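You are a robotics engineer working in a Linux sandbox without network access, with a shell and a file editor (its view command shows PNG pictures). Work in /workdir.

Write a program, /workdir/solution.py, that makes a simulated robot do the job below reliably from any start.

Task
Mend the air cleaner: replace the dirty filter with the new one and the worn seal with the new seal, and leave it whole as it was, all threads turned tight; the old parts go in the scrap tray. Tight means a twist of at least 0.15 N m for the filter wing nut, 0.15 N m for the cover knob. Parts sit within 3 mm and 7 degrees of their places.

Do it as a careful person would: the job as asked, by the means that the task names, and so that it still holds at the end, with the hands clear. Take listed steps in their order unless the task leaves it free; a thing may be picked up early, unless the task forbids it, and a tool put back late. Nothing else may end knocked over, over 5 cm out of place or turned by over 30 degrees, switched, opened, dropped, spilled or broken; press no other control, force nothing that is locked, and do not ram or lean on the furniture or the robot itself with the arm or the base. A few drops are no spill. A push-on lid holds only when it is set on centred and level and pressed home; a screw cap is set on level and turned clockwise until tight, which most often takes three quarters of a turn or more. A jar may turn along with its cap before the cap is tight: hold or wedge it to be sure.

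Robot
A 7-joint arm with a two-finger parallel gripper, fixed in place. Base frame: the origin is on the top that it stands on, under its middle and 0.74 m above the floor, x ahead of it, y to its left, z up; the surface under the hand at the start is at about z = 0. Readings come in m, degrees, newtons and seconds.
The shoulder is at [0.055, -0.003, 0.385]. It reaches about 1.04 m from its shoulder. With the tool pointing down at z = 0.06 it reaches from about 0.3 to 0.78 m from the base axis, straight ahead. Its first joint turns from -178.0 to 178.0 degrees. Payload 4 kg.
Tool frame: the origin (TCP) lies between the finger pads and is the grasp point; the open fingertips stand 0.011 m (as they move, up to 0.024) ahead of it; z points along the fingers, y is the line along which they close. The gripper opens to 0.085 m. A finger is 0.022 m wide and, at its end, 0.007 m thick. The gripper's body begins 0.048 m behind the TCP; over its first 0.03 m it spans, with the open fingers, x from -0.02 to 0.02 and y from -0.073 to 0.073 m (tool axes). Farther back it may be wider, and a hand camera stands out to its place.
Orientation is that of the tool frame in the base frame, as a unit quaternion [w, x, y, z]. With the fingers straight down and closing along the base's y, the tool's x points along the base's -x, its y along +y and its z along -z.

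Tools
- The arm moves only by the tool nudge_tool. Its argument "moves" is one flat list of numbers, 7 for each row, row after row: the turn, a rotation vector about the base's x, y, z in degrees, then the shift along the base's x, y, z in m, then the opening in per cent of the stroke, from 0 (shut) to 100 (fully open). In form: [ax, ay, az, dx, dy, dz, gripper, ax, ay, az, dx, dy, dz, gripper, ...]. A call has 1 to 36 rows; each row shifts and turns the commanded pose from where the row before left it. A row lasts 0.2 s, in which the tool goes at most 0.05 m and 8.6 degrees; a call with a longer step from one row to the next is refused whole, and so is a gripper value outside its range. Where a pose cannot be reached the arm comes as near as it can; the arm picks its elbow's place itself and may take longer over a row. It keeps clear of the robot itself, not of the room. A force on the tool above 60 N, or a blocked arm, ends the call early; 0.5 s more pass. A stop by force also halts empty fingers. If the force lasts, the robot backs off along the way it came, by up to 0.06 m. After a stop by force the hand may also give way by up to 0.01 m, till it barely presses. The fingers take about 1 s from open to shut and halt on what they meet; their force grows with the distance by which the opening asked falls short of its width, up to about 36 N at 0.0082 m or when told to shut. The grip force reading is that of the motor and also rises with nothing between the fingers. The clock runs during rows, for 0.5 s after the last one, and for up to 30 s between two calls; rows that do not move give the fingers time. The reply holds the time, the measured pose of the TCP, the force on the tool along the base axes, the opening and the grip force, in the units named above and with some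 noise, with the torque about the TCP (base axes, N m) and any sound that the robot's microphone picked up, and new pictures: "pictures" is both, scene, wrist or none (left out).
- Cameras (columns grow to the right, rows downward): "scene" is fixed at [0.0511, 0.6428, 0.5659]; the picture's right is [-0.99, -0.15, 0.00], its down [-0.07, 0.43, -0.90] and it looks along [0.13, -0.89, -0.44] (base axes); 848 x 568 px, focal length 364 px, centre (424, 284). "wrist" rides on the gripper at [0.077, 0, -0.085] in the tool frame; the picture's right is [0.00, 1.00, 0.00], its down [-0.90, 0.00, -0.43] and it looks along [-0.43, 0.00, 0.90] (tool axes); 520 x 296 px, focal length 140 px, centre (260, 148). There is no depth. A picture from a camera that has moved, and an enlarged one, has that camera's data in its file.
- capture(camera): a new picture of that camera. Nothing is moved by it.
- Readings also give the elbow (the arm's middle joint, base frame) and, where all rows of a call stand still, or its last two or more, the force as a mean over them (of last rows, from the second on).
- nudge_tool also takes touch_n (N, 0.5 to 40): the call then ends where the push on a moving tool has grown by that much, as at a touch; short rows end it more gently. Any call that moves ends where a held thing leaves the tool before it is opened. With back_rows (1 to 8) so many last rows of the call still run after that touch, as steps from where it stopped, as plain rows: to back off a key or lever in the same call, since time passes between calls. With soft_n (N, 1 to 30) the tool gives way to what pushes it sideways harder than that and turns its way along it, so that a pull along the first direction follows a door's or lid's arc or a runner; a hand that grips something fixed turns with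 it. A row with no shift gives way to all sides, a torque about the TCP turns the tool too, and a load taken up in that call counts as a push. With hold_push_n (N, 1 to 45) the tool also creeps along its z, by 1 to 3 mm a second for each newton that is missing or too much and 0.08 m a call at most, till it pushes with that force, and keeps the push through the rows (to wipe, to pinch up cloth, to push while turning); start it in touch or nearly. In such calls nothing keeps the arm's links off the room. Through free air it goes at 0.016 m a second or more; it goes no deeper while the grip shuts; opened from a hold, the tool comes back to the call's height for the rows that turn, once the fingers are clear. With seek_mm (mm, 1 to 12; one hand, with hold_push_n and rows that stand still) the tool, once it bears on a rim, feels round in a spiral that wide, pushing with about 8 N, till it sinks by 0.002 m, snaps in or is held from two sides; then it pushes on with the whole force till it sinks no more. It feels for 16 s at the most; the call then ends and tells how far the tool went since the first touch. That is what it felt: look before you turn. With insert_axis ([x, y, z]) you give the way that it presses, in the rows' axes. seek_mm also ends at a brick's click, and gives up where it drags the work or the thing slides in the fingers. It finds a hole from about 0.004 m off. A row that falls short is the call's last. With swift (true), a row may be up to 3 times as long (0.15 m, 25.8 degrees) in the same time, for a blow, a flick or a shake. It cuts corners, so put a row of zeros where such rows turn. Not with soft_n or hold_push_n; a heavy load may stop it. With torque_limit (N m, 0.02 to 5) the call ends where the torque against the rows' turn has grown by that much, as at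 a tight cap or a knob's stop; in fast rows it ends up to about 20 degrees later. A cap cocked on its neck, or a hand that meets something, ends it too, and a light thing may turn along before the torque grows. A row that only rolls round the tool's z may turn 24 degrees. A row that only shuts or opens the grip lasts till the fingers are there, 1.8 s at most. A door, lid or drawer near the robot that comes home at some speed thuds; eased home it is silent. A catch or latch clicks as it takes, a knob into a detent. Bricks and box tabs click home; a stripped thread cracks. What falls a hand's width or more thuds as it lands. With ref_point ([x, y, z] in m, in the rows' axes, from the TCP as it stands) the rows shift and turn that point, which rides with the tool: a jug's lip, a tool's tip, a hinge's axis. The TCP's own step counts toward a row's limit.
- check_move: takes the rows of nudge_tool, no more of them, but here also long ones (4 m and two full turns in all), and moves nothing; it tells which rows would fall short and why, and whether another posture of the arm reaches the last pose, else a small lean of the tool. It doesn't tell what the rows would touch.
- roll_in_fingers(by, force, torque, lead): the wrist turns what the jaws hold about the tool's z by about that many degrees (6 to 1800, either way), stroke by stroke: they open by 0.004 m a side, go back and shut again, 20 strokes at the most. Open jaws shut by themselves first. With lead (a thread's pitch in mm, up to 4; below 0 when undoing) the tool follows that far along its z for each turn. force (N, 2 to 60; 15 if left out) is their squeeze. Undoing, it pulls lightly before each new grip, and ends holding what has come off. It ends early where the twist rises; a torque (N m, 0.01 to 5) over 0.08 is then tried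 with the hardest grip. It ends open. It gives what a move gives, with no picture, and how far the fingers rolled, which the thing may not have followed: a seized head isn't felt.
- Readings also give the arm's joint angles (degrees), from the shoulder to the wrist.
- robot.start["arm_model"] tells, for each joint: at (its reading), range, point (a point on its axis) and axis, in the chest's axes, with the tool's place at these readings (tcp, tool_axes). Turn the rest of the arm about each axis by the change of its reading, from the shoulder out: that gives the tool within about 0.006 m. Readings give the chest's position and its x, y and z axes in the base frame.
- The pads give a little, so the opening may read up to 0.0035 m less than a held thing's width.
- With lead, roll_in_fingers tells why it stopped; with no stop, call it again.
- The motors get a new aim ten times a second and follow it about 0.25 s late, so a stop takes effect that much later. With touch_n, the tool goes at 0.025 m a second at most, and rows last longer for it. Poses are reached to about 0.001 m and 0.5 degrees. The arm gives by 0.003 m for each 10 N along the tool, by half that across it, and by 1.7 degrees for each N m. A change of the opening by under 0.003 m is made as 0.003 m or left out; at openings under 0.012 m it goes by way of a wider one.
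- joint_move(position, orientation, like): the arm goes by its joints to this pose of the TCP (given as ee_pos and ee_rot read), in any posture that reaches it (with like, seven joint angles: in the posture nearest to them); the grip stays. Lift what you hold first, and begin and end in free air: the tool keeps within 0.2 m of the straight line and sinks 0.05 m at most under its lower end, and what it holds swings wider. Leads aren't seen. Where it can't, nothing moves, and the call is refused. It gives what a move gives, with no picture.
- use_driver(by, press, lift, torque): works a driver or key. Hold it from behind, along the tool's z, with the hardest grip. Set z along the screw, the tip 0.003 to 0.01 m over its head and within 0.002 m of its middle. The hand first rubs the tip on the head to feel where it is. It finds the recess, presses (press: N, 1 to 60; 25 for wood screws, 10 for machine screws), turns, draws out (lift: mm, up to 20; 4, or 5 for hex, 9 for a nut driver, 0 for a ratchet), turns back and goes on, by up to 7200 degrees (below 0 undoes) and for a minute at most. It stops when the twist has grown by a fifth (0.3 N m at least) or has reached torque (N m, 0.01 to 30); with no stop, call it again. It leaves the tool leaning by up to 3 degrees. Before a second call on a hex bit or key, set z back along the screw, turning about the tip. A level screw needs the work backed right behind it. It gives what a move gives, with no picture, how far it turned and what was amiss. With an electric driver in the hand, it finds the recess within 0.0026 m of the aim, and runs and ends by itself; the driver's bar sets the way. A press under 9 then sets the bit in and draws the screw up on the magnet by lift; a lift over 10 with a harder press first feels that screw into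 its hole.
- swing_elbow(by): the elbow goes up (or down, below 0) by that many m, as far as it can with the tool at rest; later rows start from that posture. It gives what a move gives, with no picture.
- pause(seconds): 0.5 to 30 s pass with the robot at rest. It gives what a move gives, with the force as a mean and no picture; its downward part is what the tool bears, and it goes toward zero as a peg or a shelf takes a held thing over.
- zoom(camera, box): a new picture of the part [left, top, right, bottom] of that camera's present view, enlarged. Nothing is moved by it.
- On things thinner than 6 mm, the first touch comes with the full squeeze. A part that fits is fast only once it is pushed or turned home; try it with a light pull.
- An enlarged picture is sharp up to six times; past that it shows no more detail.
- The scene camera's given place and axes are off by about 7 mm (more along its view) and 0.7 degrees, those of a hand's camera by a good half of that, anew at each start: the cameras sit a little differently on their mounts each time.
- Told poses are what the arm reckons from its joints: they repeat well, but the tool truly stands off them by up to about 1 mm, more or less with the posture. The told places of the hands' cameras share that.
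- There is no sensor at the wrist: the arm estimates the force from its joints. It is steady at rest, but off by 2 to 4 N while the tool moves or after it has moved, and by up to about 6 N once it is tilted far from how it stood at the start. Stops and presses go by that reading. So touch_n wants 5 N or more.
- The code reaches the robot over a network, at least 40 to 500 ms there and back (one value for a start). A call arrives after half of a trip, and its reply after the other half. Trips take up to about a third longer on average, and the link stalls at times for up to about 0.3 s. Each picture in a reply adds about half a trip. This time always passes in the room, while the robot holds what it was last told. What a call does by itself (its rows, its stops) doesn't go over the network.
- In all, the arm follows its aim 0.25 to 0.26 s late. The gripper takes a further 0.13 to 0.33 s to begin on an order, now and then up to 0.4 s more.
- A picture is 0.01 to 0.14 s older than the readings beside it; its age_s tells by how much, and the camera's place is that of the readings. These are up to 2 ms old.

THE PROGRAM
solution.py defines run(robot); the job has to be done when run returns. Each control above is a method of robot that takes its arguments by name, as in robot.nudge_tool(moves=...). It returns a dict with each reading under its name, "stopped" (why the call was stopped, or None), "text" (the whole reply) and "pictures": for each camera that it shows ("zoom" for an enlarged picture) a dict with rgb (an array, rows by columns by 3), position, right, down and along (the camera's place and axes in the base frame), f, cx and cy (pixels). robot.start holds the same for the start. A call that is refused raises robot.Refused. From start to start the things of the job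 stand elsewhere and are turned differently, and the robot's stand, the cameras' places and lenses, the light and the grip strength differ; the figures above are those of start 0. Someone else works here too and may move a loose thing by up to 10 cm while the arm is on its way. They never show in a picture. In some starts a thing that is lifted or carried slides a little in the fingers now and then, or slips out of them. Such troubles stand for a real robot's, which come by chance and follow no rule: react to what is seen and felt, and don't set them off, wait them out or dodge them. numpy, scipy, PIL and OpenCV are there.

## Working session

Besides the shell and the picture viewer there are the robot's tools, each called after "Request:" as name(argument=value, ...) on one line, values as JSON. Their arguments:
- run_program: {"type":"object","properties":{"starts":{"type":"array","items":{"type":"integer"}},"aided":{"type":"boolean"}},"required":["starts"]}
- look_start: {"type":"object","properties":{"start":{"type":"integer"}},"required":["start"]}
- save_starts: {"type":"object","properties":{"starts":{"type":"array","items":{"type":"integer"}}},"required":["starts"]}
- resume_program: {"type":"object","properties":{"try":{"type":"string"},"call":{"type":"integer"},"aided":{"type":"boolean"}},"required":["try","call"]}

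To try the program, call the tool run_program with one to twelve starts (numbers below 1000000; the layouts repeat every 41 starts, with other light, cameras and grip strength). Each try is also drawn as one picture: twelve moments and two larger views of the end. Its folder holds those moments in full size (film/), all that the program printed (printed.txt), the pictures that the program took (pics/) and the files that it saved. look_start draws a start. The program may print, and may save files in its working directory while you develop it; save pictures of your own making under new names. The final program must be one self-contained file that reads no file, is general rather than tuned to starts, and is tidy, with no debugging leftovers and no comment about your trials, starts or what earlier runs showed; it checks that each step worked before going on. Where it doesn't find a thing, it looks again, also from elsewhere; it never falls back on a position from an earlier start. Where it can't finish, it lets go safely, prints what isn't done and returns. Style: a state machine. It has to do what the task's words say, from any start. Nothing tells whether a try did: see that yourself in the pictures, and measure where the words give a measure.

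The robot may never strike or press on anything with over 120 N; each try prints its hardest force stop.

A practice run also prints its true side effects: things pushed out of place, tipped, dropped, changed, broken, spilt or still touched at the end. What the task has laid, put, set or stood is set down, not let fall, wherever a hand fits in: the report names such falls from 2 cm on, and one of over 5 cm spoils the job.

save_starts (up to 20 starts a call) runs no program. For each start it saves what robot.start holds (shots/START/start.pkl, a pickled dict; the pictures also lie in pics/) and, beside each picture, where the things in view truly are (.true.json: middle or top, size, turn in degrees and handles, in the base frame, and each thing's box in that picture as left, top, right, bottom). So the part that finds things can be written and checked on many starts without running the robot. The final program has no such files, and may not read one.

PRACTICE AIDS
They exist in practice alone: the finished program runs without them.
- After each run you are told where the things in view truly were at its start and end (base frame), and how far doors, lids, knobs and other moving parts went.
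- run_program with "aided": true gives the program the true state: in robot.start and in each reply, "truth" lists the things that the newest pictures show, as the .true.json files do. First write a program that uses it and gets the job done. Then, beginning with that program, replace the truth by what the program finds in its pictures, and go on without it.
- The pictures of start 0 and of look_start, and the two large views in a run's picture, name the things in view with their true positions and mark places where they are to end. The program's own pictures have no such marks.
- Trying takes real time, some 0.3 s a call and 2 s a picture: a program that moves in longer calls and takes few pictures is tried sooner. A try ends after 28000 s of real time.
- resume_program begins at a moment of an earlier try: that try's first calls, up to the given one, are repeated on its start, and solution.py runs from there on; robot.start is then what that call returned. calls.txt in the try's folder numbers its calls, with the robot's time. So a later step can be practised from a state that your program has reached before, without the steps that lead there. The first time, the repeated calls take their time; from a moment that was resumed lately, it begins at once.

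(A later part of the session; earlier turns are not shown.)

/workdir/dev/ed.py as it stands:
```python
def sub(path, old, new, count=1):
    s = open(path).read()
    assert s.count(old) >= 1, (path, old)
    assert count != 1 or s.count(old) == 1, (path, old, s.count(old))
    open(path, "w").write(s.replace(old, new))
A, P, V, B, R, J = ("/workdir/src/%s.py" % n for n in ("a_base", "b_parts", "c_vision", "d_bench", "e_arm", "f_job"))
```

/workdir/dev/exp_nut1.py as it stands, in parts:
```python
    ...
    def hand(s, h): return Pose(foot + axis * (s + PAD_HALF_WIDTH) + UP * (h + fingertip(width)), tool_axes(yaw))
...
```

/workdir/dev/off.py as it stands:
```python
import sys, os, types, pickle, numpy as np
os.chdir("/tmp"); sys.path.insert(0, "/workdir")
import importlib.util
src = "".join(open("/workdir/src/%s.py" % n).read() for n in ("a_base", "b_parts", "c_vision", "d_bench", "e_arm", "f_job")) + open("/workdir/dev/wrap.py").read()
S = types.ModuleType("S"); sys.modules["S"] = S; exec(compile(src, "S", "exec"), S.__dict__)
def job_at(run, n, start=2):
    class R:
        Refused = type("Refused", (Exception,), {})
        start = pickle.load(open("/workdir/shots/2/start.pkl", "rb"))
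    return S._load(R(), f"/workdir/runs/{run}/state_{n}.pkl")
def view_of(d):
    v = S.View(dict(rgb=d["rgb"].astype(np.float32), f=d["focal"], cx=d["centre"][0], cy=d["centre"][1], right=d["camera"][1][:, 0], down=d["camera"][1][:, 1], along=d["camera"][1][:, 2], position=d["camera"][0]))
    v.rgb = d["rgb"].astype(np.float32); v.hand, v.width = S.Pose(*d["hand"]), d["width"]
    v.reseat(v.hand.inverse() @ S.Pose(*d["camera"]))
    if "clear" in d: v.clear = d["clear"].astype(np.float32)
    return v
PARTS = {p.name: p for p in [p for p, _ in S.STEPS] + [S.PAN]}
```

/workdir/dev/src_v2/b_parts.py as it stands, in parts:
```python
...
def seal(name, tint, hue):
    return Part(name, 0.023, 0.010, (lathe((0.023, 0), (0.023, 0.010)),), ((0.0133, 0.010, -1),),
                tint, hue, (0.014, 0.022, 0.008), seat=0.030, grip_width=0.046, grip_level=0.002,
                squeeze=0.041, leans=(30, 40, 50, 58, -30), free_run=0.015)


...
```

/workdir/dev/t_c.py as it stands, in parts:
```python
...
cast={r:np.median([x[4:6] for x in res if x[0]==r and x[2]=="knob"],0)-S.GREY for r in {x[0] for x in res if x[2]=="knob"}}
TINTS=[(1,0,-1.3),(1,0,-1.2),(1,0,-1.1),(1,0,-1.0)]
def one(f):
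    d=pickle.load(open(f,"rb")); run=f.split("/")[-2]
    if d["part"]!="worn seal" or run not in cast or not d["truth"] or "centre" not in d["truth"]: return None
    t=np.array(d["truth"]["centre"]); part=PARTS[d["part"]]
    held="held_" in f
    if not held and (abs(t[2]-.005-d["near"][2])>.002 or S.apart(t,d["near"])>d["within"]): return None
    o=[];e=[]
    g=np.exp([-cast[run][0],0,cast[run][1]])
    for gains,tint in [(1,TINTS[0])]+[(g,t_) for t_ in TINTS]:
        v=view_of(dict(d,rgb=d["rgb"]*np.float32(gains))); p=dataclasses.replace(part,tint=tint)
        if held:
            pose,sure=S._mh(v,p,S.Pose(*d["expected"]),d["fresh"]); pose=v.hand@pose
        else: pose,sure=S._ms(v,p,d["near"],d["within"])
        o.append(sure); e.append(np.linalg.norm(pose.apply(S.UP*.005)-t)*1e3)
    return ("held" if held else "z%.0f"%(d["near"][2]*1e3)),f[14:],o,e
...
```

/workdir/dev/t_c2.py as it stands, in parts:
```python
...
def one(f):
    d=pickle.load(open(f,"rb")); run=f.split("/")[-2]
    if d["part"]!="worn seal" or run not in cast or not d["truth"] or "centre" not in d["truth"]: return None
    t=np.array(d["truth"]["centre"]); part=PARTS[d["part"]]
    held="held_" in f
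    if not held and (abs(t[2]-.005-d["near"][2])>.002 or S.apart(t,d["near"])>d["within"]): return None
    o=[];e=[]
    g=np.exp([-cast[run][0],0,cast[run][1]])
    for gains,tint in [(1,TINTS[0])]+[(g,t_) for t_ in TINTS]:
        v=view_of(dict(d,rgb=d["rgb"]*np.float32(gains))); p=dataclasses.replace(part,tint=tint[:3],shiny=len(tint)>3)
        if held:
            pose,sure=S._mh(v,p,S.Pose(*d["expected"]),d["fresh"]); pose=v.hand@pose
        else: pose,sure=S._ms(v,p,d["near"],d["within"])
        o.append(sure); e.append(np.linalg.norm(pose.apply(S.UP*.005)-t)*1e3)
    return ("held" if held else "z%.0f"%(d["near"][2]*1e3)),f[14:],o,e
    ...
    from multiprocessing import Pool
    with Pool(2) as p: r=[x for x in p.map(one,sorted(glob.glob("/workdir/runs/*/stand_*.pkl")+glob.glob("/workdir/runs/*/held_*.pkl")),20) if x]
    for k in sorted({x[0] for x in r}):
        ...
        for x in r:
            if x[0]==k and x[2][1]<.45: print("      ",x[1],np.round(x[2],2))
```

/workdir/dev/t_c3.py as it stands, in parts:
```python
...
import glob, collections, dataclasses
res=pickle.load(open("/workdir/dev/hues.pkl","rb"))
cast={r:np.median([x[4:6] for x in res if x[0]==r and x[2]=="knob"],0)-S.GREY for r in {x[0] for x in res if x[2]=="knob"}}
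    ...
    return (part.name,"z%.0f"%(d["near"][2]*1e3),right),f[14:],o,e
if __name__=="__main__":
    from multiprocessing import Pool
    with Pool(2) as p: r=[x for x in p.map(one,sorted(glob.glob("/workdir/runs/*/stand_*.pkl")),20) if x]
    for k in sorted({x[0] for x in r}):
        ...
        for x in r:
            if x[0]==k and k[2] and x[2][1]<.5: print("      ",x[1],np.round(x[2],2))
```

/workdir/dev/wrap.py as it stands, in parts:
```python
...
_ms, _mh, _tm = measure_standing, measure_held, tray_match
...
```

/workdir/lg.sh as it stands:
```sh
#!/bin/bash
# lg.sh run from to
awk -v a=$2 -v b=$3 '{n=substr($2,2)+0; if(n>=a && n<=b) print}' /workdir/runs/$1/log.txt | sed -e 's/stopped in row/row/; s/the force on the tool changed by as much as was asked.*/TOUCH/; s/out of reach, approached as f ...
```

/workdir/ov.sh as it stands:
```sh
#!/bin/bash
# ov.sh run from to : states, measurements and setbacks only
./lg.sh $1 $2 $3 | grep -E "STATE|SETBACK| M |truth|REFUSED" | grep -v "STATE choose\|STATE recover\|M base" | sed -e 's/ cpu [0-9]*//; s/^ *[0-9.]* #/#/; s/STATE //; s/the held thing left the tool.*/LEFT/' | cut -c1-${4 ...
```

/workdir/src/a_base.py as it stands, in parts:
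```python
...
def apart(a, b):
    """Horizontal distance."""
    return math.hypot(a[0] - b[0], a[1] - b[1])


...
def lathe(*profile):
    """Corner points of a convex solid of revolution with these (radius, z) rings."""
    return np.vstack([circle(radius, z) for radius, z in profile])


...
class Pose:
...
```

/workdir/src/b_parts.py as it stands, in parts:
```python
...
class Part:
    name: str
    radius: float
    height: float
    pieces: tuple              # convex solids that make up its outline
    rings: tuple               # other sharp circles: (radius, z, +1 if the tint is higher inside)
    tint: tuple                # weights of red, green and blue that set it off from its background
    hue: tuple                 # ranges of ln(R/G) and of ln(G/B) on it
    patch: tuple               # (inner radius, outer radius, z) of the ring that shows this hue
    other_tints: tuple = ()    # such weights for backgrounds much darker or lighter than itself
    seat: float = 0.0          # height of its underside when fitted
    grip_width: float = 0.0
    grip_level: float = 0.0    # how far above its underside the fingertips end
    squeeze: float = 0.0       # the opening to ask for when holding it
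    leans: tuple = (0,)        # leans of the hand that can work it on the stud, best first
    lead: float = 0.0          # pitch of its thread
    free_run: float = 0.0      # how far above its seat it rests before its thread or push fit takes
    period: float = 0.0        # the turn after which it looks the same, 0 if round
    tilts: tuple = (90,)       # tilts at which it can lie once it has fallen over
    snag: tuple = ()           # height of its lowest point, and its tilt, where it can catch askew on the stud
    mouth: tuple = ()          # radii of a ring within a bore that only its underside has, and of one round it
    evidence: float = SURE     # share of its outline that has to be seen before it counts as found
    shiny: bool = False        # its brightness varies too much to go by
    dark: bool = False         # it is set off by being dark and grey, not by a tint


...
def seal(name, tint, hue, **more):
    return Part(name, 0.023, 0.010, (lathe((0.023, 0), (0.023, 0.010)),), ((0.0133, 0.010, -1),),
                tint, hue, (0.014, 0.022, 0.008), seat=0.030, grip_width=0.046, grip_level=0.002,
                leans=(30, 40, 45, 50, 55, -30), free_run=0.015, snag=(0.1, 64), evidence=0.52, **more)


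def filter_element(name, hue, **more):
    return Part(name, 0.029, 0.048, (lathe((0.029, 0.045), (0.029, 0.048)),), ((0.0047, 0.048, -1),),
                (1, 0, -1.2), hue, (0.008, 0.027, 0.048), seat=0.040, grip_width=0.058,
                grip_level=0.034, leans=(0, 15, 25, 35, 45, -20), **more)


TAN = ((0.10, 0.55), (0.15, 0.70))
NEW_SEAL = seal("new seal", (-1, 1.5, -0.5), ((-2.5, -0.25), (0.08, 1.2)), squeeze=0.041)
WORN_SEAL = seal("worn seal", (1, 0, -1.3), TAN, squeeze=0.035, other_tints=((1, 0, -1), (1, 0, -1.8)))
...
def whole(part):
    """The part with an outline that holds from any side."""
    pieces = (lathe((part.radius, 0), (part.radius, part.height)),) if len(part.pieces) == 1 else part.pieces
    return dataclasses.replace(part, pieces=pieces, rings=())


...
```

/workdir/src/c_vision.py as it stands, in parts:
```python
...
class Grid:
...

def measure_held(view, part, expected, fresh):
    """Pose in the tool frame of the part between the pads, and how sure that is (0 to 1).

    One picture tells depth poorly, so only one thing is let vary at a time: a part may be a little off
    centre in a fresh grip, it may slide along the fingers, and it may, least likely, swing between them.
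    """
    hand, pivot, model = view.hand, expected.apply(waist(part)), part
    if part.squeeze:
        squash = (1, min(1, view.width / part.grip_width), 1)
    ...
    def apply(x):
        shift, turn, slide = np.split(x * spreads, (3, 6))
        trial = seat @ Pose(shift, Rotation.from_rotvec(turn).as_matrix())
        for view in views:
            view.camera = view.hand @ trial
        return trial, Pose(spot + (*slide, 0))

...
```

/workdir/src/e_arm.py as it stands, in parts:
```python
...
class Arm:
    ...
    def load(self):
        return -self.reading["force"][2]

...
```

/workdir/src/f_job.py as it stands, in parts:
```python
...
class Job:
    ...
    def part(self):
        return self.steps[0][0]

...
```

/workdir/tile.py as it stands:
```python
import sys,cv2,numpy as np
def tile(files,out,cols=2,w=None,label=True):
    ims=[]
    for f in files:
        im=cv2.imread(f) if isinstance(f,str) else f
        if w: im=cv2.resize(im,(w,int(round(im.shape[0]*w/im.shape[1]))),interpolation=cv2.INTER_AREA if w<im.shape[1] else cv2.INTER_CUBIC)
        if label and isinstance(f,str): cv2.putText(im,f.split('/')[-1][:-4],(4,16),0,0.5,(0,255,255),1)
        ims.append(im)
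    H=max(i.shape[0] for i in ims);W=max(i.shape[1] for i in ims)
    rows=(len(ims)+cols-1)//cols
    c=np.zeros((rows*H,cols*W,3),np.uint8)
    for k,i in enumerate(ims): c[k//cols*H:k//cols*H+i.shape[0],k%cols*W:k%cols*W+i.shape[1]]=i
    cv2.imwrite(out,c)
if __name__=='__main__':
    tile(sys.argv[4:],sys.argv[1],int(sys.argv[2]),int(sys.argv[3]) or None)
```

```bash
cd /workdir; for r in runs/0[456]*; do grep -H "M worn seal \[.* 30.0\].*TRUE \[.* \(9\|10\|11\)\.[0-9]\]" $r/log.txt 2>/dev/null | cut -c6-150; done | head -30; ./ov.sh 042_start36 278 290; ./ov.sh 048_start200 398 412; ./ov.sh 054_start230 355 366; python tile.py view/a.jpg 3 500 runs/042_start36/m0283_*.jpg runs/048_start200/m0402_*.jpg runs/054_start230/m0360_*.jpg
```

```text
045_start33/log.txt: 736.9 #356  M worn seal [531.5 -236.8 30.0] d[-0.6 -0.3] yaw 0 sure 0.46 TRUE [0.5 0.8 10.0] tilt 17
045_start33/log.txt: 741.1 #361  M worn seal [532.6 -235.5 30.0] d[1.8 0.6] yaw -1 sure 0.42 TRUE [-0.6 -0.5 10.0] tilt 17
046_start83/log.txt: 659.8 #304  M worn seal [222.3 -434.1 30.0] d[0.6 0.7] yaw 6 sure 0.33 TRUE [-1.3 -0.9 11.0] tilt 10
046_start83/log.txt: 673.5 #313  M worn seal [222.1 -433.7 30.0] d[0.5 0.8] yaw -0 sure 0.32 TRUE [-1.1 -1.3 11.0] tilt 10
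046_start83/log.txt: 711.4 #333  M worn seal [219.4 -435.1 30.0] d[-2.1 -0.5] yaw 5 sure 0.37 TRUE [1.6 0.1 11.0] tilt 10
046_start83/log.txt: 745.5 #351  M worn seal [221.2 -434.4 30.0] d[-0.3 0.3] yaw 1 sure 0.33 TRUE [-0.2 -0.6 11.0] tilt 10
046_start83/log.txt: 780.3 #369  M worn seal [221.1 -434.6 30.0] d[-0.5 0.4] yaw 3 sure 0.23 TRUE [-0.1 -0.4 11.0] tilt 10
046_start83/log.txt: 817.3 #389  M worn seal [220.4 -437.3 30.0] d[-0.9 -1.3] yaw -2 sure 0.38 TRUE [0.6 2.3 11.0] tilt 10
046_start83/log.txt: 855.7 #409  M worn seal [220.5 -435.9 30.0] d[-1.0 -1.0] yaw -2 sure 0.41 TRUE [0.5 0.9 11.0] tilt 10
046_start83/log.txt: 862.5 #415  M worn seal [220.4 -435.9 30.0] d[-1.2 -1.0] yaw -1 sure 0.41 TRUE [0.6 0.9 11.0] tilt 10
046_start83/log.txt: 893.1 #434  M worn seal [220.3 -436.1 30.0] d[-1.0 -1.1] yaw -1 sure 0.49 TRUE [0.7 1.1 11.0] tilt 10
063_start246/log.txt: 557.4 #284  M worn seal [547.8 -335.9 30.0] d[0.2 1.9] yaw 0 sure 0.47 TRUE [-0.8 -2.1 10.0] tilt 25
063_start246/log.txt: 567.6 #293  M worn seal [547.7 -335.7 30.0] d[1.7 1.2] yaw 3 sure 0.44 TRUE [-0.7 -2.3 10.0] tilt 25
#283 M new seal [182.6 110.9 0.0] d[-1.2 2.2] yaw -15 sure 0.43 TRUE [-1.6 -0.9 0.0] tilt 0
#288 M held new seal d[-0.0 0.6 0.4] pitch 0.0 sure 0.45 TRUE [-1.1 0.2 1.5] tilt 0
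#288 fit new seal
#402 M new seal [182.8 111.3 0.0] d[1.9 2.7] yaw -57 sure 0.48 TRUE [-1.8 -1.3 0.0] tilt 0
#408 M held new seal d[-0.0 0.7 1.3] pitch 0.0 sure 0.47 TRUE [-1.2 0.1 2.0] tilt 0
#408 fit new seal
#360 M new seal [222.2 138.3 0.0] d[0.2 0.3] yaw 8 sure 0.41 TRUE [-0.2 -1.3 0.0] tilt 0
#360 SETBACK pick_up Setback the new seal is not where it was
#361 truth [0.222, 0.137, 0.005] 0 [0.0, 0.01] stud [0.1631 0.548 0. ]
#363 find new seal
```

View /workdir/view/a.jpg

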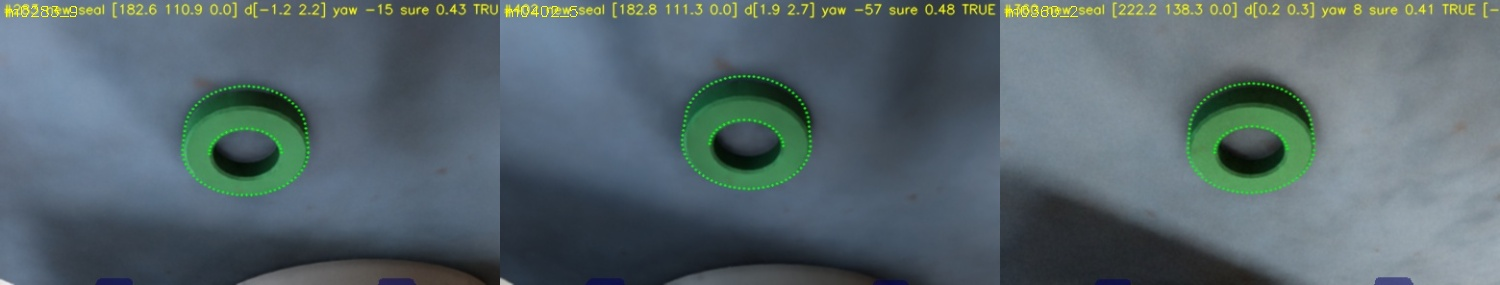

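```bash
cd /workdir/dev; python - <<'E'
s=open("t_c.py").read()
s=s.replace("TINTS=[(1,0,-1.3),(1,0,-1.2),(1,0,-1.1),(1,0,-1.0)]","TINTS=[(-1,1.5,-.5),(-1.2,1.5,-.6),(-1.5,1.5,-.5),(-1.5,1.5,-.7),(-1,1.5,-.5,1)]")
s=s.replace("p=dataclasses.replace(part,tint=tint)","p=dataclasses.replace(part,tint=tint[:3],shiny=len(tint)>3)").replace('"worn seal"','"new seal"')
s=s.replace('abs(t[2]-.005-d["near"][2])>.002','abs(t[2]-.005-d["near"][2])>.005').replace("x[2][1]<.45","x[2][1]<.5")
open("t_c2.py","w").write(s)
E
time python t_c2.py; cat > t_c4.py <<'E'
from off import *
import glob
for run,ns in (("046_start83",(304,313,333,351,369,389)),("045_start33",(356,361)),("063_start246",(284,293))):
    for n in ns:
        o=[]
        for f in sorted(glob.glob("/workdir/runs/%s/stand_%d_*.pkl"%(run,n))):
            d=pickle.load(open(f,"rb"))
            if d["part"]=="worn seal": o.append((d["near"][2],round(S._ms(view_of(d),PARTS[d["part"]],d["near"],d["within"])[1],2)))
        print(run,n,o,d["truth"]["centre"],d["truth"].get("tilt"))
E
python t_c4.py; cd ..; ./ov.sh 063_start246 278 312 150
```

```text
held 123
    0 [0.44 0.45 0.52 0.61 0.73 0.97] err [  0.9   3.5 345.8]
    1 [0.4  0.45 0.51 0.59 0.72 1.  ] err [  1.    3.5 345.8]
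    2 [0.37 0.47 0.55 0.67 0.74 1.  ] err [  1.    3.5 345.8]
    3 [0.38 0.49 0.56 0.68 0.75 0.98] err [  1.    3.6 345.8]
    4 [0.38 0.47 0.55 0.67 0.74 0.98] err [  1.    3.6 345.8]
    5 [0.38 0.47 0.53 0.64 0.74 0.98] err [  1.    3.6 345.6]
       042_start36/held_288_0.pkl [0.45 0.43 0.69 0.67 0.48 0.47]
       045_start33/held_1067_2.pkl [0.48 0.47 0.51 0.52 0.53 0.49]
       045_start33/held_1076_4.pkl [0.46 0.47 0.53 0.48 0.48 0.45]
       045_start33/held_839_1.pkl [0.46 0.45 0.42 0.4  0.42 0.46]
       045_start33/held_848_2.pkl [0.44 0.4  0.37 0.38 0.38 0.38]
       045_start33/held_868_5.pkl [0.44 0.47 0.49 0.51 0.51 0.5 ]
       048_start200/held_408_6.pkl [0.49 0.49 0.47 0.5  0.54 0.42]
       048_start200/held_413_7.pkl [0.49 0.49 0.71 0.5  0.51 0.48]
       048_start220/held_333_9.pkl [0.44 0.44 0.45 0.65 0.44 0.63]
       048_start220/held_340_0.pkl [0.45 0.44 0.46 0.45 0.48 0.49]
z0 75
    0 [0.42 0.49 0.67 0.71 0.75 0.96] err [ 0.6  1.5 13. ]
    1 [0.4  0.49 0.66 0.71 0.75 0.96] err [ 0.6  1.4 13. ]
    2 [0.44 0.5  0.71 0.74 0.75 1.  ] err [ 0.6  1.4 13. ]
    3 [0.4  0.53 0.71 0.75 0.76 1.  ] err [ 0.6  1.5 13. ]
    4 [0.37 0.54 0.71 0.75 0.76 0.96] err [ 0.6  1.5 13. ]
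    5 [0.32 0.44 0.74 0.76 0.77 0.98] err [ 0.6  1.5 12.9]
       042_start36/stand_283_9.pkl [0.45 0.4  0.44 0.44 0.37 0.32]
       048_start200/stand_402_5.pkl [0.42 0.41 0.44 0.4  0.39 0.36]
       054_start230/stand_360_2.pkl [0.46 0.45 0.47 0.5  0.51 0.35]
z45 60
    0 [0.   0.   0.26 0.48 0.7  0.81] err [2.1 3.1 4.2]
    1 [0.   0.   0.29 0.52 0.69 0.83] err [2.1 3.1 4.2]
    2 [0.   0.   0.35 0.6  0.72 0.85] err [2.1 3.1 4.2]
    3 [0.   0.   0.42 0.6  0.74 0.83] err [2.1 3.1 4.2]
    4 [0.   0.11 0.55 0.68 0.73 0.81] err [2.  3.1 4.4]
    5 [0.16 0.32 0.52 0.69 0.77 0.87] err [2.  3.2 4.2]
       042_start21/stand_327_0.pkl [0.41 0.32 0.37 0.55 0.65 0.78]
       042_start21/stand_332_2.pkl [0.39 0.39 0.55 0.5  0.61 0.8 ]
       042_start21/stand_334_5.pkl [0.36 0.33 0.41 0.47 0.62 0.75]
       042_start21/stand_339_7.pkl [0.39 0.35 0.39 0.57 0.58 0.74]
       042_start21/stand_343_1.pkl [0.45 0.38 0.46 0.55 0.65 0.73]
       042_start21/stand_347_3.pkl [0.39 0.34 0.47 0.59 0.69 0.77]
       045_start23/stand_410_1.pkl [0.   0.   0.   0.   0.   0.36]
       045_start24/stand_326_7.pkl [0.   0.   0.   0.   0.27 0.16]
       046_start85/stand_331_9.pkl [0.41 0.42 0.53 0.58 0.63 0.87]
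       046_start92/stand_340_3.pkl [0.29 0.43 0.4  0.45 0.67 0.78]
       048_start201/stand_325_8.pkl [0.   0.   0.13 0.09 0.15 0.57]
       048_start201/stand_328_2.pkl [0.   0.   0.   0.16 0.17 0.47]
       063_start254/stand_346_3.pkl [0.   0.   0.   0.   0.   0.36]
       063_start254/stand_349_7.pkl [0.   0.   0.   0.   0.19 0.19]
046_start83 304 [(np.float64(0.03), np.float64(0.41)), (np.float64(0.045), np.float64(0.64))] [0.221, -0.435, 0.046] 10
046_start83 313 [(np.float64(0.03), np.float64(0.35)), (np.float64(0.045), np.float64(0.65))] [0.221, -0.435, 0.046] 10
046_start83 333 [(np.float64(0.03), np.float64(0.42)), (np.float64(0.045), np.float64(0.7))] [0.221, -0.435, 0.046] 10
046_start83 351 [(np.float64(0.03), np.float64(0.39)), (np.float64(0.045), np.float64(0.71))] [0.221, -0.435, 0.046] 10
046_start83 369 [(np.float64(0.03), np.float64(0.38)), (np.float64(0.045), np.float64(0.71))] [0.221, -0.435, 0.046] 10
046_start83 389 [(np.float64(0.03), np.float64(0.42)), (np.float64(0.045), np.float64(0.75))] [0.221, -0.435, 0.046] 10
045_start33 356 [(np.float64(0.045), np.float64(0.71)), (np.float64(0.03), np.float64(0.48))] [0.532, -0.236, 0.045] 17
045_start33 361 [(np.float64(0.03), np.float64(0.49)), (np.float64(0.045), np.float64(0.67))] [0.532, -0.236, 0.045] 17
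063_start246 284 [(np.float64(0.03), np.float64(0.49)), (np.float64(0.045), np.float64(0.4))] [0.547, -0.338, 0.045] 25
063_start246 293 [(np.float64(0.03), np.float64(0.54)), (np.float64(0.045), np.float64(0.45))] [0.547, -0.338, 0.045] 25
#278 SETBACK lift_off Setback the fingers have lost their hold
#279 truth [0.547, -0.338, 0.045] 25 [0.028, 0.062] stud [ 0.5476 -0.3377 0. ]
#280 find worn seal
#284 M worn seal [547.8 -335.9 30.0] d[0.2 1.9] yaw 0 sure 0.47 TRUE [-0.8 -2.1 10.0] tilt 25
#284 M worn seal [548.1 -337.4 45.0] d[0.6 0.3] yaw 52 sure 0.28 TRUE [-1.1 -0.6 -5.0] tilt 25
#284 look_ahead worn seal
#288 M tray [394.0 -82.0 0.0] yaw 135 score 0.97
#288 lift_off worn seal
#293 M worn seal [547.7 -335.7 30.0] d[1.7 1.2] yaw 3 sure 0.44 TRUE [-0.7 -2.3 10.0] tilt 25
#293 M worn seal [548.0 -337.3 45.0] d[2.0 -0.4] yaw -7 sure 0.38 TRUE [-1.0 -0.7 -5.0] tilt 25
#302 set_down worn seal
#310 M held worn seal d[0.0 0.5 -2.6] pitch 0.0 sure 0.42 TRUE [6.4 0.1 -7.4] tilt 23
real	0m42.907s
user	1m17.423s
sys	0m4.319s
```

```bash
cd /workdir/dev; cat > t_c5.py <<'E'
from off import *
import glob, collections, dataclasses
res=pickle.load(open("/workdir/dev/hues.pkl","rb"))
cast={r:np.median([x[4:6] for x in res if x[0]==r and x[2]=="knob"],0)-S.GREY for r in {x[0] for x in res if x[2]=="knob"}}
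L=S.lathe
def ch(c,r=.023): return (L((r-c,0),(r,c),(r,.01-c),(r-c,.01)),)
T=(-1.5,1.5,-.6)
VAR=[dict(),dict(tint=T),dict(tint=T,pieces=ch(.001)),dict(tint=T,pieces=ch(.0015)),dict(tint=T,pieces=ch(.002)),dict(tint=T,pieces=ch(.001,.0226)),dict(tint=T,pieces=ch(.0015),rings=((.0139,.01,-1),)),dict(tint=T,pieces=ch(.0015),rings=((.0128,.009,-1),))]
def one(f):
    d=pickle.load(open(f,"rb")); run=f.split("/")[-2]
    if d["part"]!="new seal" or run not in cast or not d["truth"] or "centre" not in d["truth"]: return None
    t=np.array(d["truth"]["centre"]); part=PARTS[d["part"]]
    held="held_" in f
    if not held and (abs(t[2]-.005-d["near"][2])>.005 or S.apart(t,d["near"])>d["within"]): return None
    o=[];e=[]
    v=view_of(dict(d,rgb=d["rgb"]*np.float32(np.exp([-cast[run][0],0,cast[run][1]]))))
    for var in VAR:
        p=dataclasses.replace(part,**var)
        if held:
            pose,sure=S._mh(v,p,S.Pose(*d["expected"]),d["fresh"]); pose=v.hand@pose
        else: pose,sure=S._ms(v,p,d["near"],d["within"])
        o.append(sure); e.append(np.linalg.norm(pose.apply(S.UP*.005)-t)*1e3)
    return ("held" if held else "z%.0f"%(d["near"][2]*1e3)),f[14:]+" tilt %s"%d["truth"].get("tilt"),o,e
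if __name__=="__main__":
    from multiprocessing import Pool
    with Pool(2) as p: r=[x for x in p.map(one,sorted(glob.glob("/workdir/runs/*/stand_*.pkl")+glob.glob("/workdir/runs/*/held_*.pkl")),20) if x]
    for k in sorted({x[0] for x in r}):
        a=np.array([x[2] for x in r if x[0]==k]); e=np.array([x[3] for x in r if x[0]==k]); print(k,len(a))
        for j in range(a.shape[1]): print("   ",j,np.percentile(a[:,j],[0,3,10,25,50,100]).round(2),"err",np.percentile(e[:,j],[25,50,75,90]).round(1))
        for x in r:
            if x[0]==k and x[2][1]<.5 and k!="held": print("      ",x[1],np.round(x[2],2))
E
time python t_c5.py
```

```text
held 123
    0 [0.4  0.45 0.51 0.59 0.72 1.  ] err [0.7 1.  1.4 3.5]
    1 [0.4  0.44 0.56 0.68 0.75 0.94] err [0.7 1.  1.6 3.6]
    2 [0.36 0.54 0.64 0.73 0.76 0.92] err [0.7 1.  1.6 3.6]
    3 [0.33 0.49 0.57 0.72 0.76 0.97] err [0.7 1.1 1.6 3.6]
    4 [0.31 0.47 0.55 0.61 0.75 0.89] err [0.8 1.1 1.5 3.6]
    5 [0.28 0.37 0.44 0.5  0.54 0.84] err [0.9 1.2 1.7 3.4]
    6 [0.42 0.49 0.58 0.7  0.76 0.97] err [0.8 1.  1.6 3.6]
    7 [0.27 0.51 0.65 0.75 0.83 0.97] err [0.8 1.1 1.6 3.6]
z0 75
    0 [0.4  0.49 0.66 0.71 0.75 0.96] err [0.4 0.6 1.  1.4]
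    1 [0.32 0.48 0.73 0.75 0.76 0.99] err [0.4 0.6 0.9 1.5]
    2 [0.73 0.74 0.77 0.78 0.8  0.98] err [0.4 0.7 1.  1.3]
    3 [0.74 0.75 0.77 0.79 0.8  0.98] err [0.3 0.7 1.  1.3]
    4 [0.6  0.69 0.75 0.77 0.79 0.99] err [0.3 0.7 1.  1.4]
    5 [0.42 0.46 0.48 0.5  0.55 0.94] err [0.3 0.7 1.1 1.4]
    6 [0.74 0.76 0.77 0.78 0.8  0.98] err [0.3 0.7 1.  1.3]
    7 [0.77 0.83 0.84 0.86 0.89 0.98] err [0.3 0.7 0.9 1.3]
       042_start36/stand_283_9.pkl tilt 0 [0.4  0.32 0.93 0.88 0.6  0.8  0.78 0.88]
       048_start200/stand_402_5.pkl tilt 0 [0.41 0.4  0.9  0.9  0.68 0.84 0.78 0.95]
       054_start230/stand_360_2.pkl tilt 0 [0.45 0.43 0.9  0.87 0.62 0.88 0.81 0.85]
z45 60
    0 [0.   0.   0.29 0.52 0.69 0.83] err [1.1 2.1 2.2 3.1]
    1 [0.   0.   0.48 0.63 0.71 0.82] err [1.1 2.1 2.2 3.1]
    2 [0.   0.19 0.62 0.72 0.75 0.85] err [1.  2.  2.2 3.1]
    3 [0.12 0.29 0.66 0.72 0.76 0.87] err [1.1 2.  2.2 3.1]
    4 [0.21 0.31 0.56 0.71 0.75 0.85] err [1.1 2.  2.2 3.1]
    5 [0.32 0.36 0.39 0.44 0.52 0.89] err [1.2 2.1 2.2 3.1]
    6 [0.18 0.32 0.61 0.72 0.75 0.83] err [1.  2.  2.2 3.1]
    7 [0.24 0.34 0.61 0.75 0.8  0.96] err [1.1 2.  2.2 3.1]
       045_start23/stand_410_1.pkl tilt 28 [0.   0.   0.   0.29 0.23 0.45 0.28 0.25]
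       045_start24/stand_326_7.pkl tilt 31 [0.   0.   0.2  0.12 0.21 0.41 0.18 0.36]
       048_start201/stand_325_8.pkl tilt 12 [0.   0.09 0.36 0.48 0.59 0.78 0.56 0.56]
       048_start201/stand_328_2.pkl tilt 12 [0.   0.19 0.43 0.5  0.54 0.78 0.53 0.39]
       063_start254/stand_346_3.pkl tilt 17 [0.   0.   0.29 0.28 0.43 0.64 0.37 0.24]
       063_start254/stand_349_7.pkl tilt 17 [0.   0.   0.15 0.3  0.33 0.64 0.34 0.38]
real	0m45.957s
user	1m25.960s
sys	0m3.333s
```

```bash
cd /workdir/dev; python - <<'E'
s=open("t_c5.py").read()
import re
s=re.sub(r"VAR=\[.*\]\n","VAR=[dict(),dict(pieces=ch(.0006)),dict(pieces=ch(.0012)),dict(pieces=ch(.0012),rings=((.0128,.009,-1),)),dict(rings=((.0128,.009,-1),)),dict(rings=((.0138,.01,-1),))]\n",s).replace('"new seal"','"worn seal"')
open("t_c6.py","w").write(s)
s=open("t_c5.py").read()
s=re.sub(r"VAR=\[.*\]\n","VAR=[dict(tint=T,pieces=ch(.0012),rings=((r,z,-1),)) for r,z in ((.0133,.01),(.0128,.009),(.0124,.009),(.0128,.0085),(.0132,.009))]\n",s)
open("t_c7.py","w").write(s)
E
python t_c6.py; python t_c7.py
```

```text
held 66
    0 [0.   0.25 0.45 0.52 0.58 0.96] err [0.7 1.1 1.5 3. ]
    1 [0.   0.24 0.53 0.6  0.69 0.92] err [0.6 0.9 1.8 3. ]
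    2 [0.12 0.23 0.6  0.68 0.78 0.96] err [0.6 1.  1.7 3.1]
    3 [0.   0.27 0.6  0.66 0.8  0.96] err [0.7 1.  1.7 3.1]
    4 [0.   0.24 0.51 0.57 0.67 0.96] err [0.7 1.3 2.3 3.4]
    5 [0.   0.26 0.42 0.52 0.62 0.96] err [0.7 1.1 1.8 3.4]
z0 3
    0 [0.6  0.61 0.63 0.67 0.75 0.88] err [0.3 0.4 0.7 0.8]
    1 [0.79 0.8  0.81 0.84 0.89 0.9 ] err [0.3 0.4 0.4 0.4]
    2 [0.77 0.78 0.8  0.84 0.9  0.92] err [0.3 0.4 0.4 0.4]
    3 [0.82 0.83 0.84 0.88 0.93 0.97] err [0.3 0.4 0.4 0.5]
    4 [0.63 0.64 0.67 0.72 0.8  0.9 ] err [0.3 0.4 0.7 0.9]
    5 [0.61 0.62 0.64 0.68 0.75 0.78] err [0.3 0.4 0.7 0.9]
z30 65
    0 [0.76 0.78 0.82 0.87 0.9  0.97] err [0.4 0.7 1.1 3.1]
    1 [0.72 0.78 0.84 0.89 0.92 0.99] err [0.4 0.7 1.1 3.1]
    2 [0.63 0.76 0.81 0.89 0.92 0.99] err [0.4 0.6 1.1 3.1]
    3 [0.55 0.73 0.8  0.89 0.9  0.97] err [0.4 0.7 1.1 3. ]
    4 [0.66 0.77 0.82 0.86 0.88 0.96] err [0.4 0.7 1.1 3. ]
    5 [0.67 0.68 0.7  0.72 0.76 0.87] err [0.4 0.6 1.1 3.1]
z4 42
    0 [0.51 0.57 0.61 0.7  0.78 1.  ] err [0.5 0.8 1.2 1.4]
    1 [0.66 0.69 0.75 0.78 0.8  1.  ] err [0.5 0.7 1.  1.1]
    2 [0.73 0.75 0.77 0.79 0.85 1.  ] err [0.5 0.7 0.9 1. ]
    3 [0.8  0.83 0.86 0.89 0.92 1.  ] err [0.5 0.7 0.9 1. ]
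    4 [0.56 0.59 0.61 0.78 0.86 1.  ] err [0.5 0.8 1.2 1.5]
    5 [0.53 0.58 0.63 0.69 0.77 1.  ] err [0.5 0.8 1.2 1.5]
z45 13
    0 [0.41 0.41 0.42 0.49 0.64 0.78] err [4.  4.1 5.  5.1]
    1 [0.46 0.47 0.47 0.5  0.61 0.76] err [4.  4.1 5.  5.1]
    2 [0.45 0.47 0.5  0.55 0.65 0.73] err [4.1 4.1 5.  5.1]
    3 [0.48 0.48 0.5  0.55 0.63 0.72] err [4.1 4.3 5.  5.2]
    4 [0.43 0.44 0.46 0.5  0.64 0.72] err [4.1 4.1 5.  5.1]
    5 [0.43 0.45 0.48 0.53 0.66 0.72] err [4.  4.1 5.  5.1]
       046_start83/stand_415_6.pkl tilt 10 [0.53 0.48 0.5  0.55 0.51 0.57]
       046_start83/stand_434_2.pkl tilt 10 [0.41 0.47 0.51 0.49 0.5  0.43]
       063_start246/stand_284_3.pkl tilt 25 [0.43 0.46 0.45 0.55 0.43 0.49]
held 123
    0 [0.35 0.5  0.61 0.73 0.76 0.99] err [0.7 1.  1.6 3.6]
    1 [0.29 0.53 0.66 0.77 0.83 0.99] err [0.7 1.  1.6 3.6]
    2 [0.27 0.58 0.74 0.86 0.9  0.99] err [0.7 1.1 1.6 3.6]
    3 [0.29 0.54 0.65 0.76 0.83 0.99] err [0.7 1.  1.6 3.6]
    4 [0.33 0.56 0.63 0.72 0.76 0.99] err [0.7 1.  1.6 3.6]
z0 75
    0 [0.72 0.75 0.77 0.78 0.8  0.98] err [0.3 0.7 1.  1.3]
    1 [0.76 0.83 0.84 0.86 0.88 0.98] err [0.3 0.7 1.  1.3]
    2 [0.91 0.92 0.93 0.94 0.96 1.  ] err [0.3 0.7 1.  1.3]
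    3 [0.78 0.79 0.82 0.85 0.88 0.98] err [0.3 0.7 1.  1.3]
    4 [0.7  0.75 0.78 0.79 0.8  0.98] err [0.3 0.7 1.  1.3]
z45 60
    0 [0.   0.27 0.63 0.73 0.76 0.87] err [1.  2.  2.2 3.1]
    1 [0.21 0.29 0.65 0.75 0.81 0.96] err [1.1 2.  2.2 3.1]
    2 [0.24 0.32 0.63 0.79 0.83 0.99] err [1.1 2.  2.2 3.1]
    3 [0.16 0.24 0.63 0.74 0.8  0.96] err [1.1 2.  2.2 3.1]
    4 [0.   0.14 0.59 0.72 0.76 0.83] err [1.  2.  2.2 3.1]
       045_start23/stand_410_1.pkl tilt 28 [0.   0.31 0.24 0.2  0.  ]
       045_start24/stand_326_7.pkl tilt 31 [0.12 0.21 0.31 0.16 0.  ]
       048_start201/stand_325_8.pkl tilt 12 [0.45 0.49 0.41 0.37 0.44]
       048_start201/stand_328_2.pkl tilt 12 [0.51 0.45 0.42 0.39 0.41]
       063_start254/stand_346_3.pkl tilt 17 [0.39 0.25 0.35 0.25 0.19]
       063_start254/stand_349_7.pkl tilt 17 [0.31 0.37 0.32 0.37 0.35]
```

```bash
cd /workdir/dev; cat > p23.py <<'E'
from ed import *
sub(P, '''    return Part(name, 0.023, 0.010, (lathe((0.023, 0), (0.023, 0.010)),), ((0.0133, 0.010, -1),),
''', '''    ring = lathe((0.0218, 0), (0.023, 0.0012), (0.023, 0.0088), (0.0218, 0.010))
    return Part(name, 0.023, 0.010, (ring,), ((0.0124, 0.009, -1),),
''')
sub(P, '''"new seal", (-1, 1.5, -0.5)''', '''"new seal", (-1.5, 1.5, -0.6)''')
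sub(P, '''squeeze=0.041)''', '''squeeze=0.041,
                other_tints=((-1, 1.5, -0.5),))''')
sub(P, '''    other_tints: tuple = ()    #''', '''    body: tuple = ()           # the solids that it shows from the side, if `pieces` has just its top
    other_tints: tuple = ()    #''')
sub(P, '''    other_tints: tuple = ()    # such weights for backgrounds''', '''    other_tints: tuple = ()    # weights like `tint` for backgrounds''')
sub(P, '''                grip_level=0.034, leans=(0, 15, 25, 35, 45, -20), **more)''', '''                grip_level=0.034, leans=(0, 15, 25, 35, 45, -20), body=(lathe((0.029, 0), (0.029, 0.048)),), **more)''')
sub(P, '''    pieces = (lathe((part.radius, 0), (part.radius, part.height)),) if len(part.pieces) == 1 else part.pieces
    return dataclasses.replace(part, pieces=pieces, rings=())''', '''    return dataclasses.replace(part, pieces=part.body or part.pieces, rings=())''')
E
python p23.py; awk 'length>120' ../src/*.py; python - <<'E'
s=open("t_c5.py").read()
import re
s=re.sub(r"VAR=\[.*\]\n","VAR=[dict(),dict()]\n",s)
open("t_c7.py","w").write(s)
open("t_c6.py","w").write(s.replace('"new seal"','"worn seal"'))
E
python t_c6.py | grep -v "^    1"; python t_c7.py| grep -v "^    1"; cd ..; ./ov.sh 063_start254 325 600 130
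```

```text
held 66
    0 [0.1  0.23 0.6  0.74 0.86 0.99] err [0.6 1.  1.7 3.5]
z0 3
    0 [0.96 0.96 0.96 0.96 0.96 0.97] err [0.3 0.4 0.4 0.4]
z30 65
    0 [0.48 0.66 0.75 0.78 0.8  0.94] err [0.4 0.7 1.1 3.1]
       042_start21/stand_266_6.pkl tilt 12 [0.48 0.48]
z4 42
    0 [0.81 0.86 0.91 0.93 0.95 1.  ] err [0.5 0.6 0.9 1.1]
z45 13
    0 [0.48 0.48 0.48 0.51 0.59 0.73] err [4.  4.1 5.  5.1]
       046_start83/stand_434_2.pkl tilt 10 [0.48 0.48]
       063_start246/stand_284_3.pkl tilt 25 [0.49 0.49]
       063_start246/stand_293_6.pkl tilt 25 [0.48 0.48]
held 123
    0 [0.27 0.58 0.74 0.86 0.9  0.99] err [0.7 1.1 1.6 3.6]
z0 75
    0 [0.92 0.93 0.94 0.96 0.97 1.  ] err [0.3 0.7 1.  1.3]
z45 60
    0 [0.24 0.34 0.67 0.86 0.92 0.99] err [1.1 2.  2.2 3.1]
       045_start23/stand_410_1.pkl tilt 28 [0.24 0.24]
       045_start24/stand_326_7.pkl tilt 31 [0.31 0.31]
       048_start201/stand_325_8.pkl tilt 12 [0.41 0.41]
       048_start201/stand_328_2.pkl tilt 12 [0.42 0.42]
       063_start254/stand_346_3.pkl tilt 17 [0.35 0.35]
       063_start254/stand_349_7.pkl tilt 17 [0.39 0.39]
#331 M held new seal d[0.2 -0.3 0.0] pitch -0.0 sure 0.72 TRUE [-0.1 -0.3 -0.2] tilt 0
#331 fit new seal
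#338 SETBACK fit Setback the fingers have lost their hold
#339 truth [0.238, 0.587, 0.046] 17 [0.033, 0.059] stud [0.2383 0.5887 0. ]
#340 find new seal
#346 M new seal [238.0 588.3 30.0] d[-0.3 -0.3] yaw -0 sure 0.34 TRUE [-0.0 -1.3 11.0] tilt 17
#346 M new seal [238.5 588.0 45.0] d[0.2 -0.7] yaw -1 sure 0.00 TRUE [-0.5 -1.0 -4.0] tilt 17
#346 M fallen new seal mid [238.3 587.9 43.2] tilt 5 sure 0.76 levels [30.0 45.0] TRUE [-0.3 -0.9 2.8] tilt 17
#346 check new seal
#349 M new seal [237.0 587.1 30.0] d[-1.0 -1.9] yaw 1 sure 0.38 TRUE [1.0 -0.1 11.0] tilt 17
#349 M new seal [238.2 588.3 45.0] d[0.2 -0.6] yaw -27 sure 0.00 TRUE [-0.2 -1.3 -4.0] tilt 17
#349 M fallen new seal mid [238.1 587.7 43.1] tilt 9 sure 0.91 levels [30.0 45.0] TRUE [-0.1 -0.7 2.9] tilt 17
#349 look_ahead new filter
#353 pick_up new filter
#359 M new filter [101.3 433.9 0.0] d[-2.7 -2.3] yaw 11 sure 0.92 TRUE [-0.3 -0.9 0.0] tilt 0
#364 M held new filter d[0.6 -0.4 -0.0] pitch -0.0 sure 0.88 TRUE [-0.4 -0.2 1.2] tilt 0
#364 fit new filter
#369 M held new filter d[0.0 -0.0 0.1] pitch 0.0 sure 0.91 TRUE [-1.3 0.3 -0.2] tilt 0
#373 press new filter
#386 SETBACK press Setback the new filter does not go home
#387 truth [0.238, 0.59, 0.068] 0 [0.044, 0.093] stud [0.2382 0.589 0. ]
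#389 press new filter
#393 M new filter [238.2 590.7 40.0] d[0.3 1.4] yaw -0 sure 0.43 TRUE [-0.2 -0.7 4.0] tilt 0
#393 M new filter [237.8 590.4 55.0] d[-0.1 1.1] yaw -20 sure 0.00 TRUE [0.2 -0.4 -11.0] tilt 0
#401 check new filter
#406 M new filter [237.9 590.2 40.0] d[-0.2 1.0] yaw 0 sure 0.90 TRUE [0.1 -0.2 1.0] tilt 0
#406 M new filter [238.0 590.5 55.0] d[-0.2 1.2] yaw -21 sure 0.00 TRUE [0.0 -0.5 -14.0] tilt 0
#406 look_ahead wing nut
#408 pick_up wing nut
#413 M wing nut [400.5 479.9 0.0] d[-0.1 0.0] yaw 30 sure 0.60 TRUE [-0.5 0.1 0.5] tilt 0
#418 M held wing nut d[-0.7 -0.3 0.0] pitch -0.0 sure 0.67 TRUE [-0.8 -0.0 0.6] tilt 0
#418 fit wing nut
#422 M held wing nut d[0.0 0.0 1.8] pitch -0.0 sure 0.49 TRUE [0.3 0.4 -0.1] tilt 0
#430 tighten wing nut
#432 M twist 0.08 wound 360
#436 M twist -0.03 wound 540
#440 M twist 0.01 wound 720
#444 M twist -0.03 wound 900
#448 M twist -0.21 wound 1080
#452 M twist -0.09 wound 1260
#456 M twist -0.17 wound 1440
#460 M twist -0.01 wound 1620
#464 M twist 0.05 wound 1800
#468 M twist 0.06 wound 1980
#472 M twist -0.02 wound 2160
#478 M twist 0.36 wound 2290
#478 check wing nut
#484 M wing nut [238.5 590.2 88.0] d[-0.2 0.1] yaw 66 sure 0.71 TRUE [-0.5 -1.2 -0.5] tilt 0
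#484 M wing nut [238.9 590.5 95.0] d[0.2 0.3] yaw 66 sure 0.47 TRUE [-0.9 -1.5 -7.5] tilt 0
#484 look_ahead cover
#487 pick_up cover
#492 M cover [250.3 399.8 0.0] d[-0.2 -0.1] yaw -3 sure 0.84 TRUE [-0.3 -0.8 0.0] tilt 0
#497 M held cover d[0.9 -0.2 0.0] pitch 0.0 sure 0.92 TRUE [-0.1 0.4 0.3] tilt 0
#497 fit cover
#502 SETBACK fit Setback the fingers have lost their hold
#503 truth [0.237, 0.591, 0.083] 4 [0.03, 0.136] stud [0.2384 0.5899 0. ]
#504 find cover
#509 M cover [236.1 590.4 30.0] d[-2.3 0.5] yaw -8 sure 0.40 TRUE [0.9 0.6 4.0] tilt 4
#509 M fallen cover mid [236.1 590.4 79.0] tilt 0 sure 0.98 levels [30.0] TRUE [0.9 0.6 4.0] tilt 4
#509 press cover
#511 M cover [236.1 590.5 30.0] d[-2.3 0.6] yaw -9 sure 0.39 TRUE [0.9 0.5 4.0] tilt 4
#511 M cover [236.1 590.5 30.0] d[-2.3 0.6] yaw -9 sure 0.39 TRUE [0.9 0.5 4.0] tilt 4
#511 M fallen cover mid [236.1 590.5 79.0] tilt 0 sure 0.97 levels [30.0] TRUE [0.9 0.5 4.0] tilt 4
#516 SETBACK press Setback the cover does not go home
#517 truth [0.237, 0.591, 0.083] 4 [0.03, 0.136] stud [0.2384 0.5899 0. ]
#519 press cover
#522 M cover [236.1 590.5 30.0] d[-2.4 0.6] yaw 3 sure 0.43 TRUE [0.9 0.5 4.0] tilt 4
#522 M cover [236.0 590.4 30.0] d[-0.0 -0.1] yaw 3 sure 0.40 TRUE [1.0 0.6 4.0] tilt 4
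#522 M fallen cover mid [236.0 590.4 79.0] tilt 0 sure 0.97 levels [30.0] TRUE [1.0 0.6 4.0] tilt 4
#528 SETBACK press Setback the cover does not go home
#529 truth [0.237, 0.591, 0.083] 4 [0.03, 0.136] stud [0.2361 0.5905 0. ]
#531 look_ahead cover
#535 lift_off cover
#541 M cover [236.1 590.4 30.0] d[0.0 -0.1] yaw 2 sure 0.41 TRUE [0.9 0.6 4.0] tilt 4
#541 M cover [236.1 590.4 30.0] d[0.0 -0.1] yaw 2 sure 0.41 TRUE [0.9 0.6 4.0] tilt 4
#541 M fallen cover mid [236.1 590.4 79.0] tilt 0 sure 0.96 levels [30.0] TRUE [0.9 0.6 4.0] tilt 4
#550 set_down cover
#557 M held cover d[-0.0 -1.3 -1.4] pitch 0.0 sure 0.45 TRUE [-1.1 -1.0 -0.8] tilt 2
#563 check cover
#564 M cover [251.1 398.4 0.0] d[1.1 -1.6] yaw 0 sure 0.96 TRUE [-0.1 -0.4 0.0] tilt 0
#564 look_ahead cover
#568 pick_up cover
#573 M cover [251.5 398.5 0.0] d[0.4 0.1] yaw -3 sure 0.88 TRUE [-0.5 -0.5 0.0] tilt 0
#578 M held cover d[0.2 -0.2 0.0] pitch 0.0 sure 0.93 TRUE [-0.7 -0.6 0.5] tilt 0
#578 fit cover
#581 SETBACK fit Setback the fingers have lost their hold
#582 truth [0.307, 0.408, 0.049] 0 [0.0, 0.098] stud [0.238 0.5899 0. ]
#584 find cover
#589 M spot cover [305.0 408.3] 2.00 [32.7 618.7] 0.72 [342.1 389.8] 0.49 TRUE [0.307, 0.408, 0.049]
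#593 M fallen cover mid [307.5 407.7 49.0] tilt 0 sure 0.98 levels [0.0] TRUE [-0.5 0.3 0.0] tilt 0
#593 look_ahead cover
#597 pick_up cover
```

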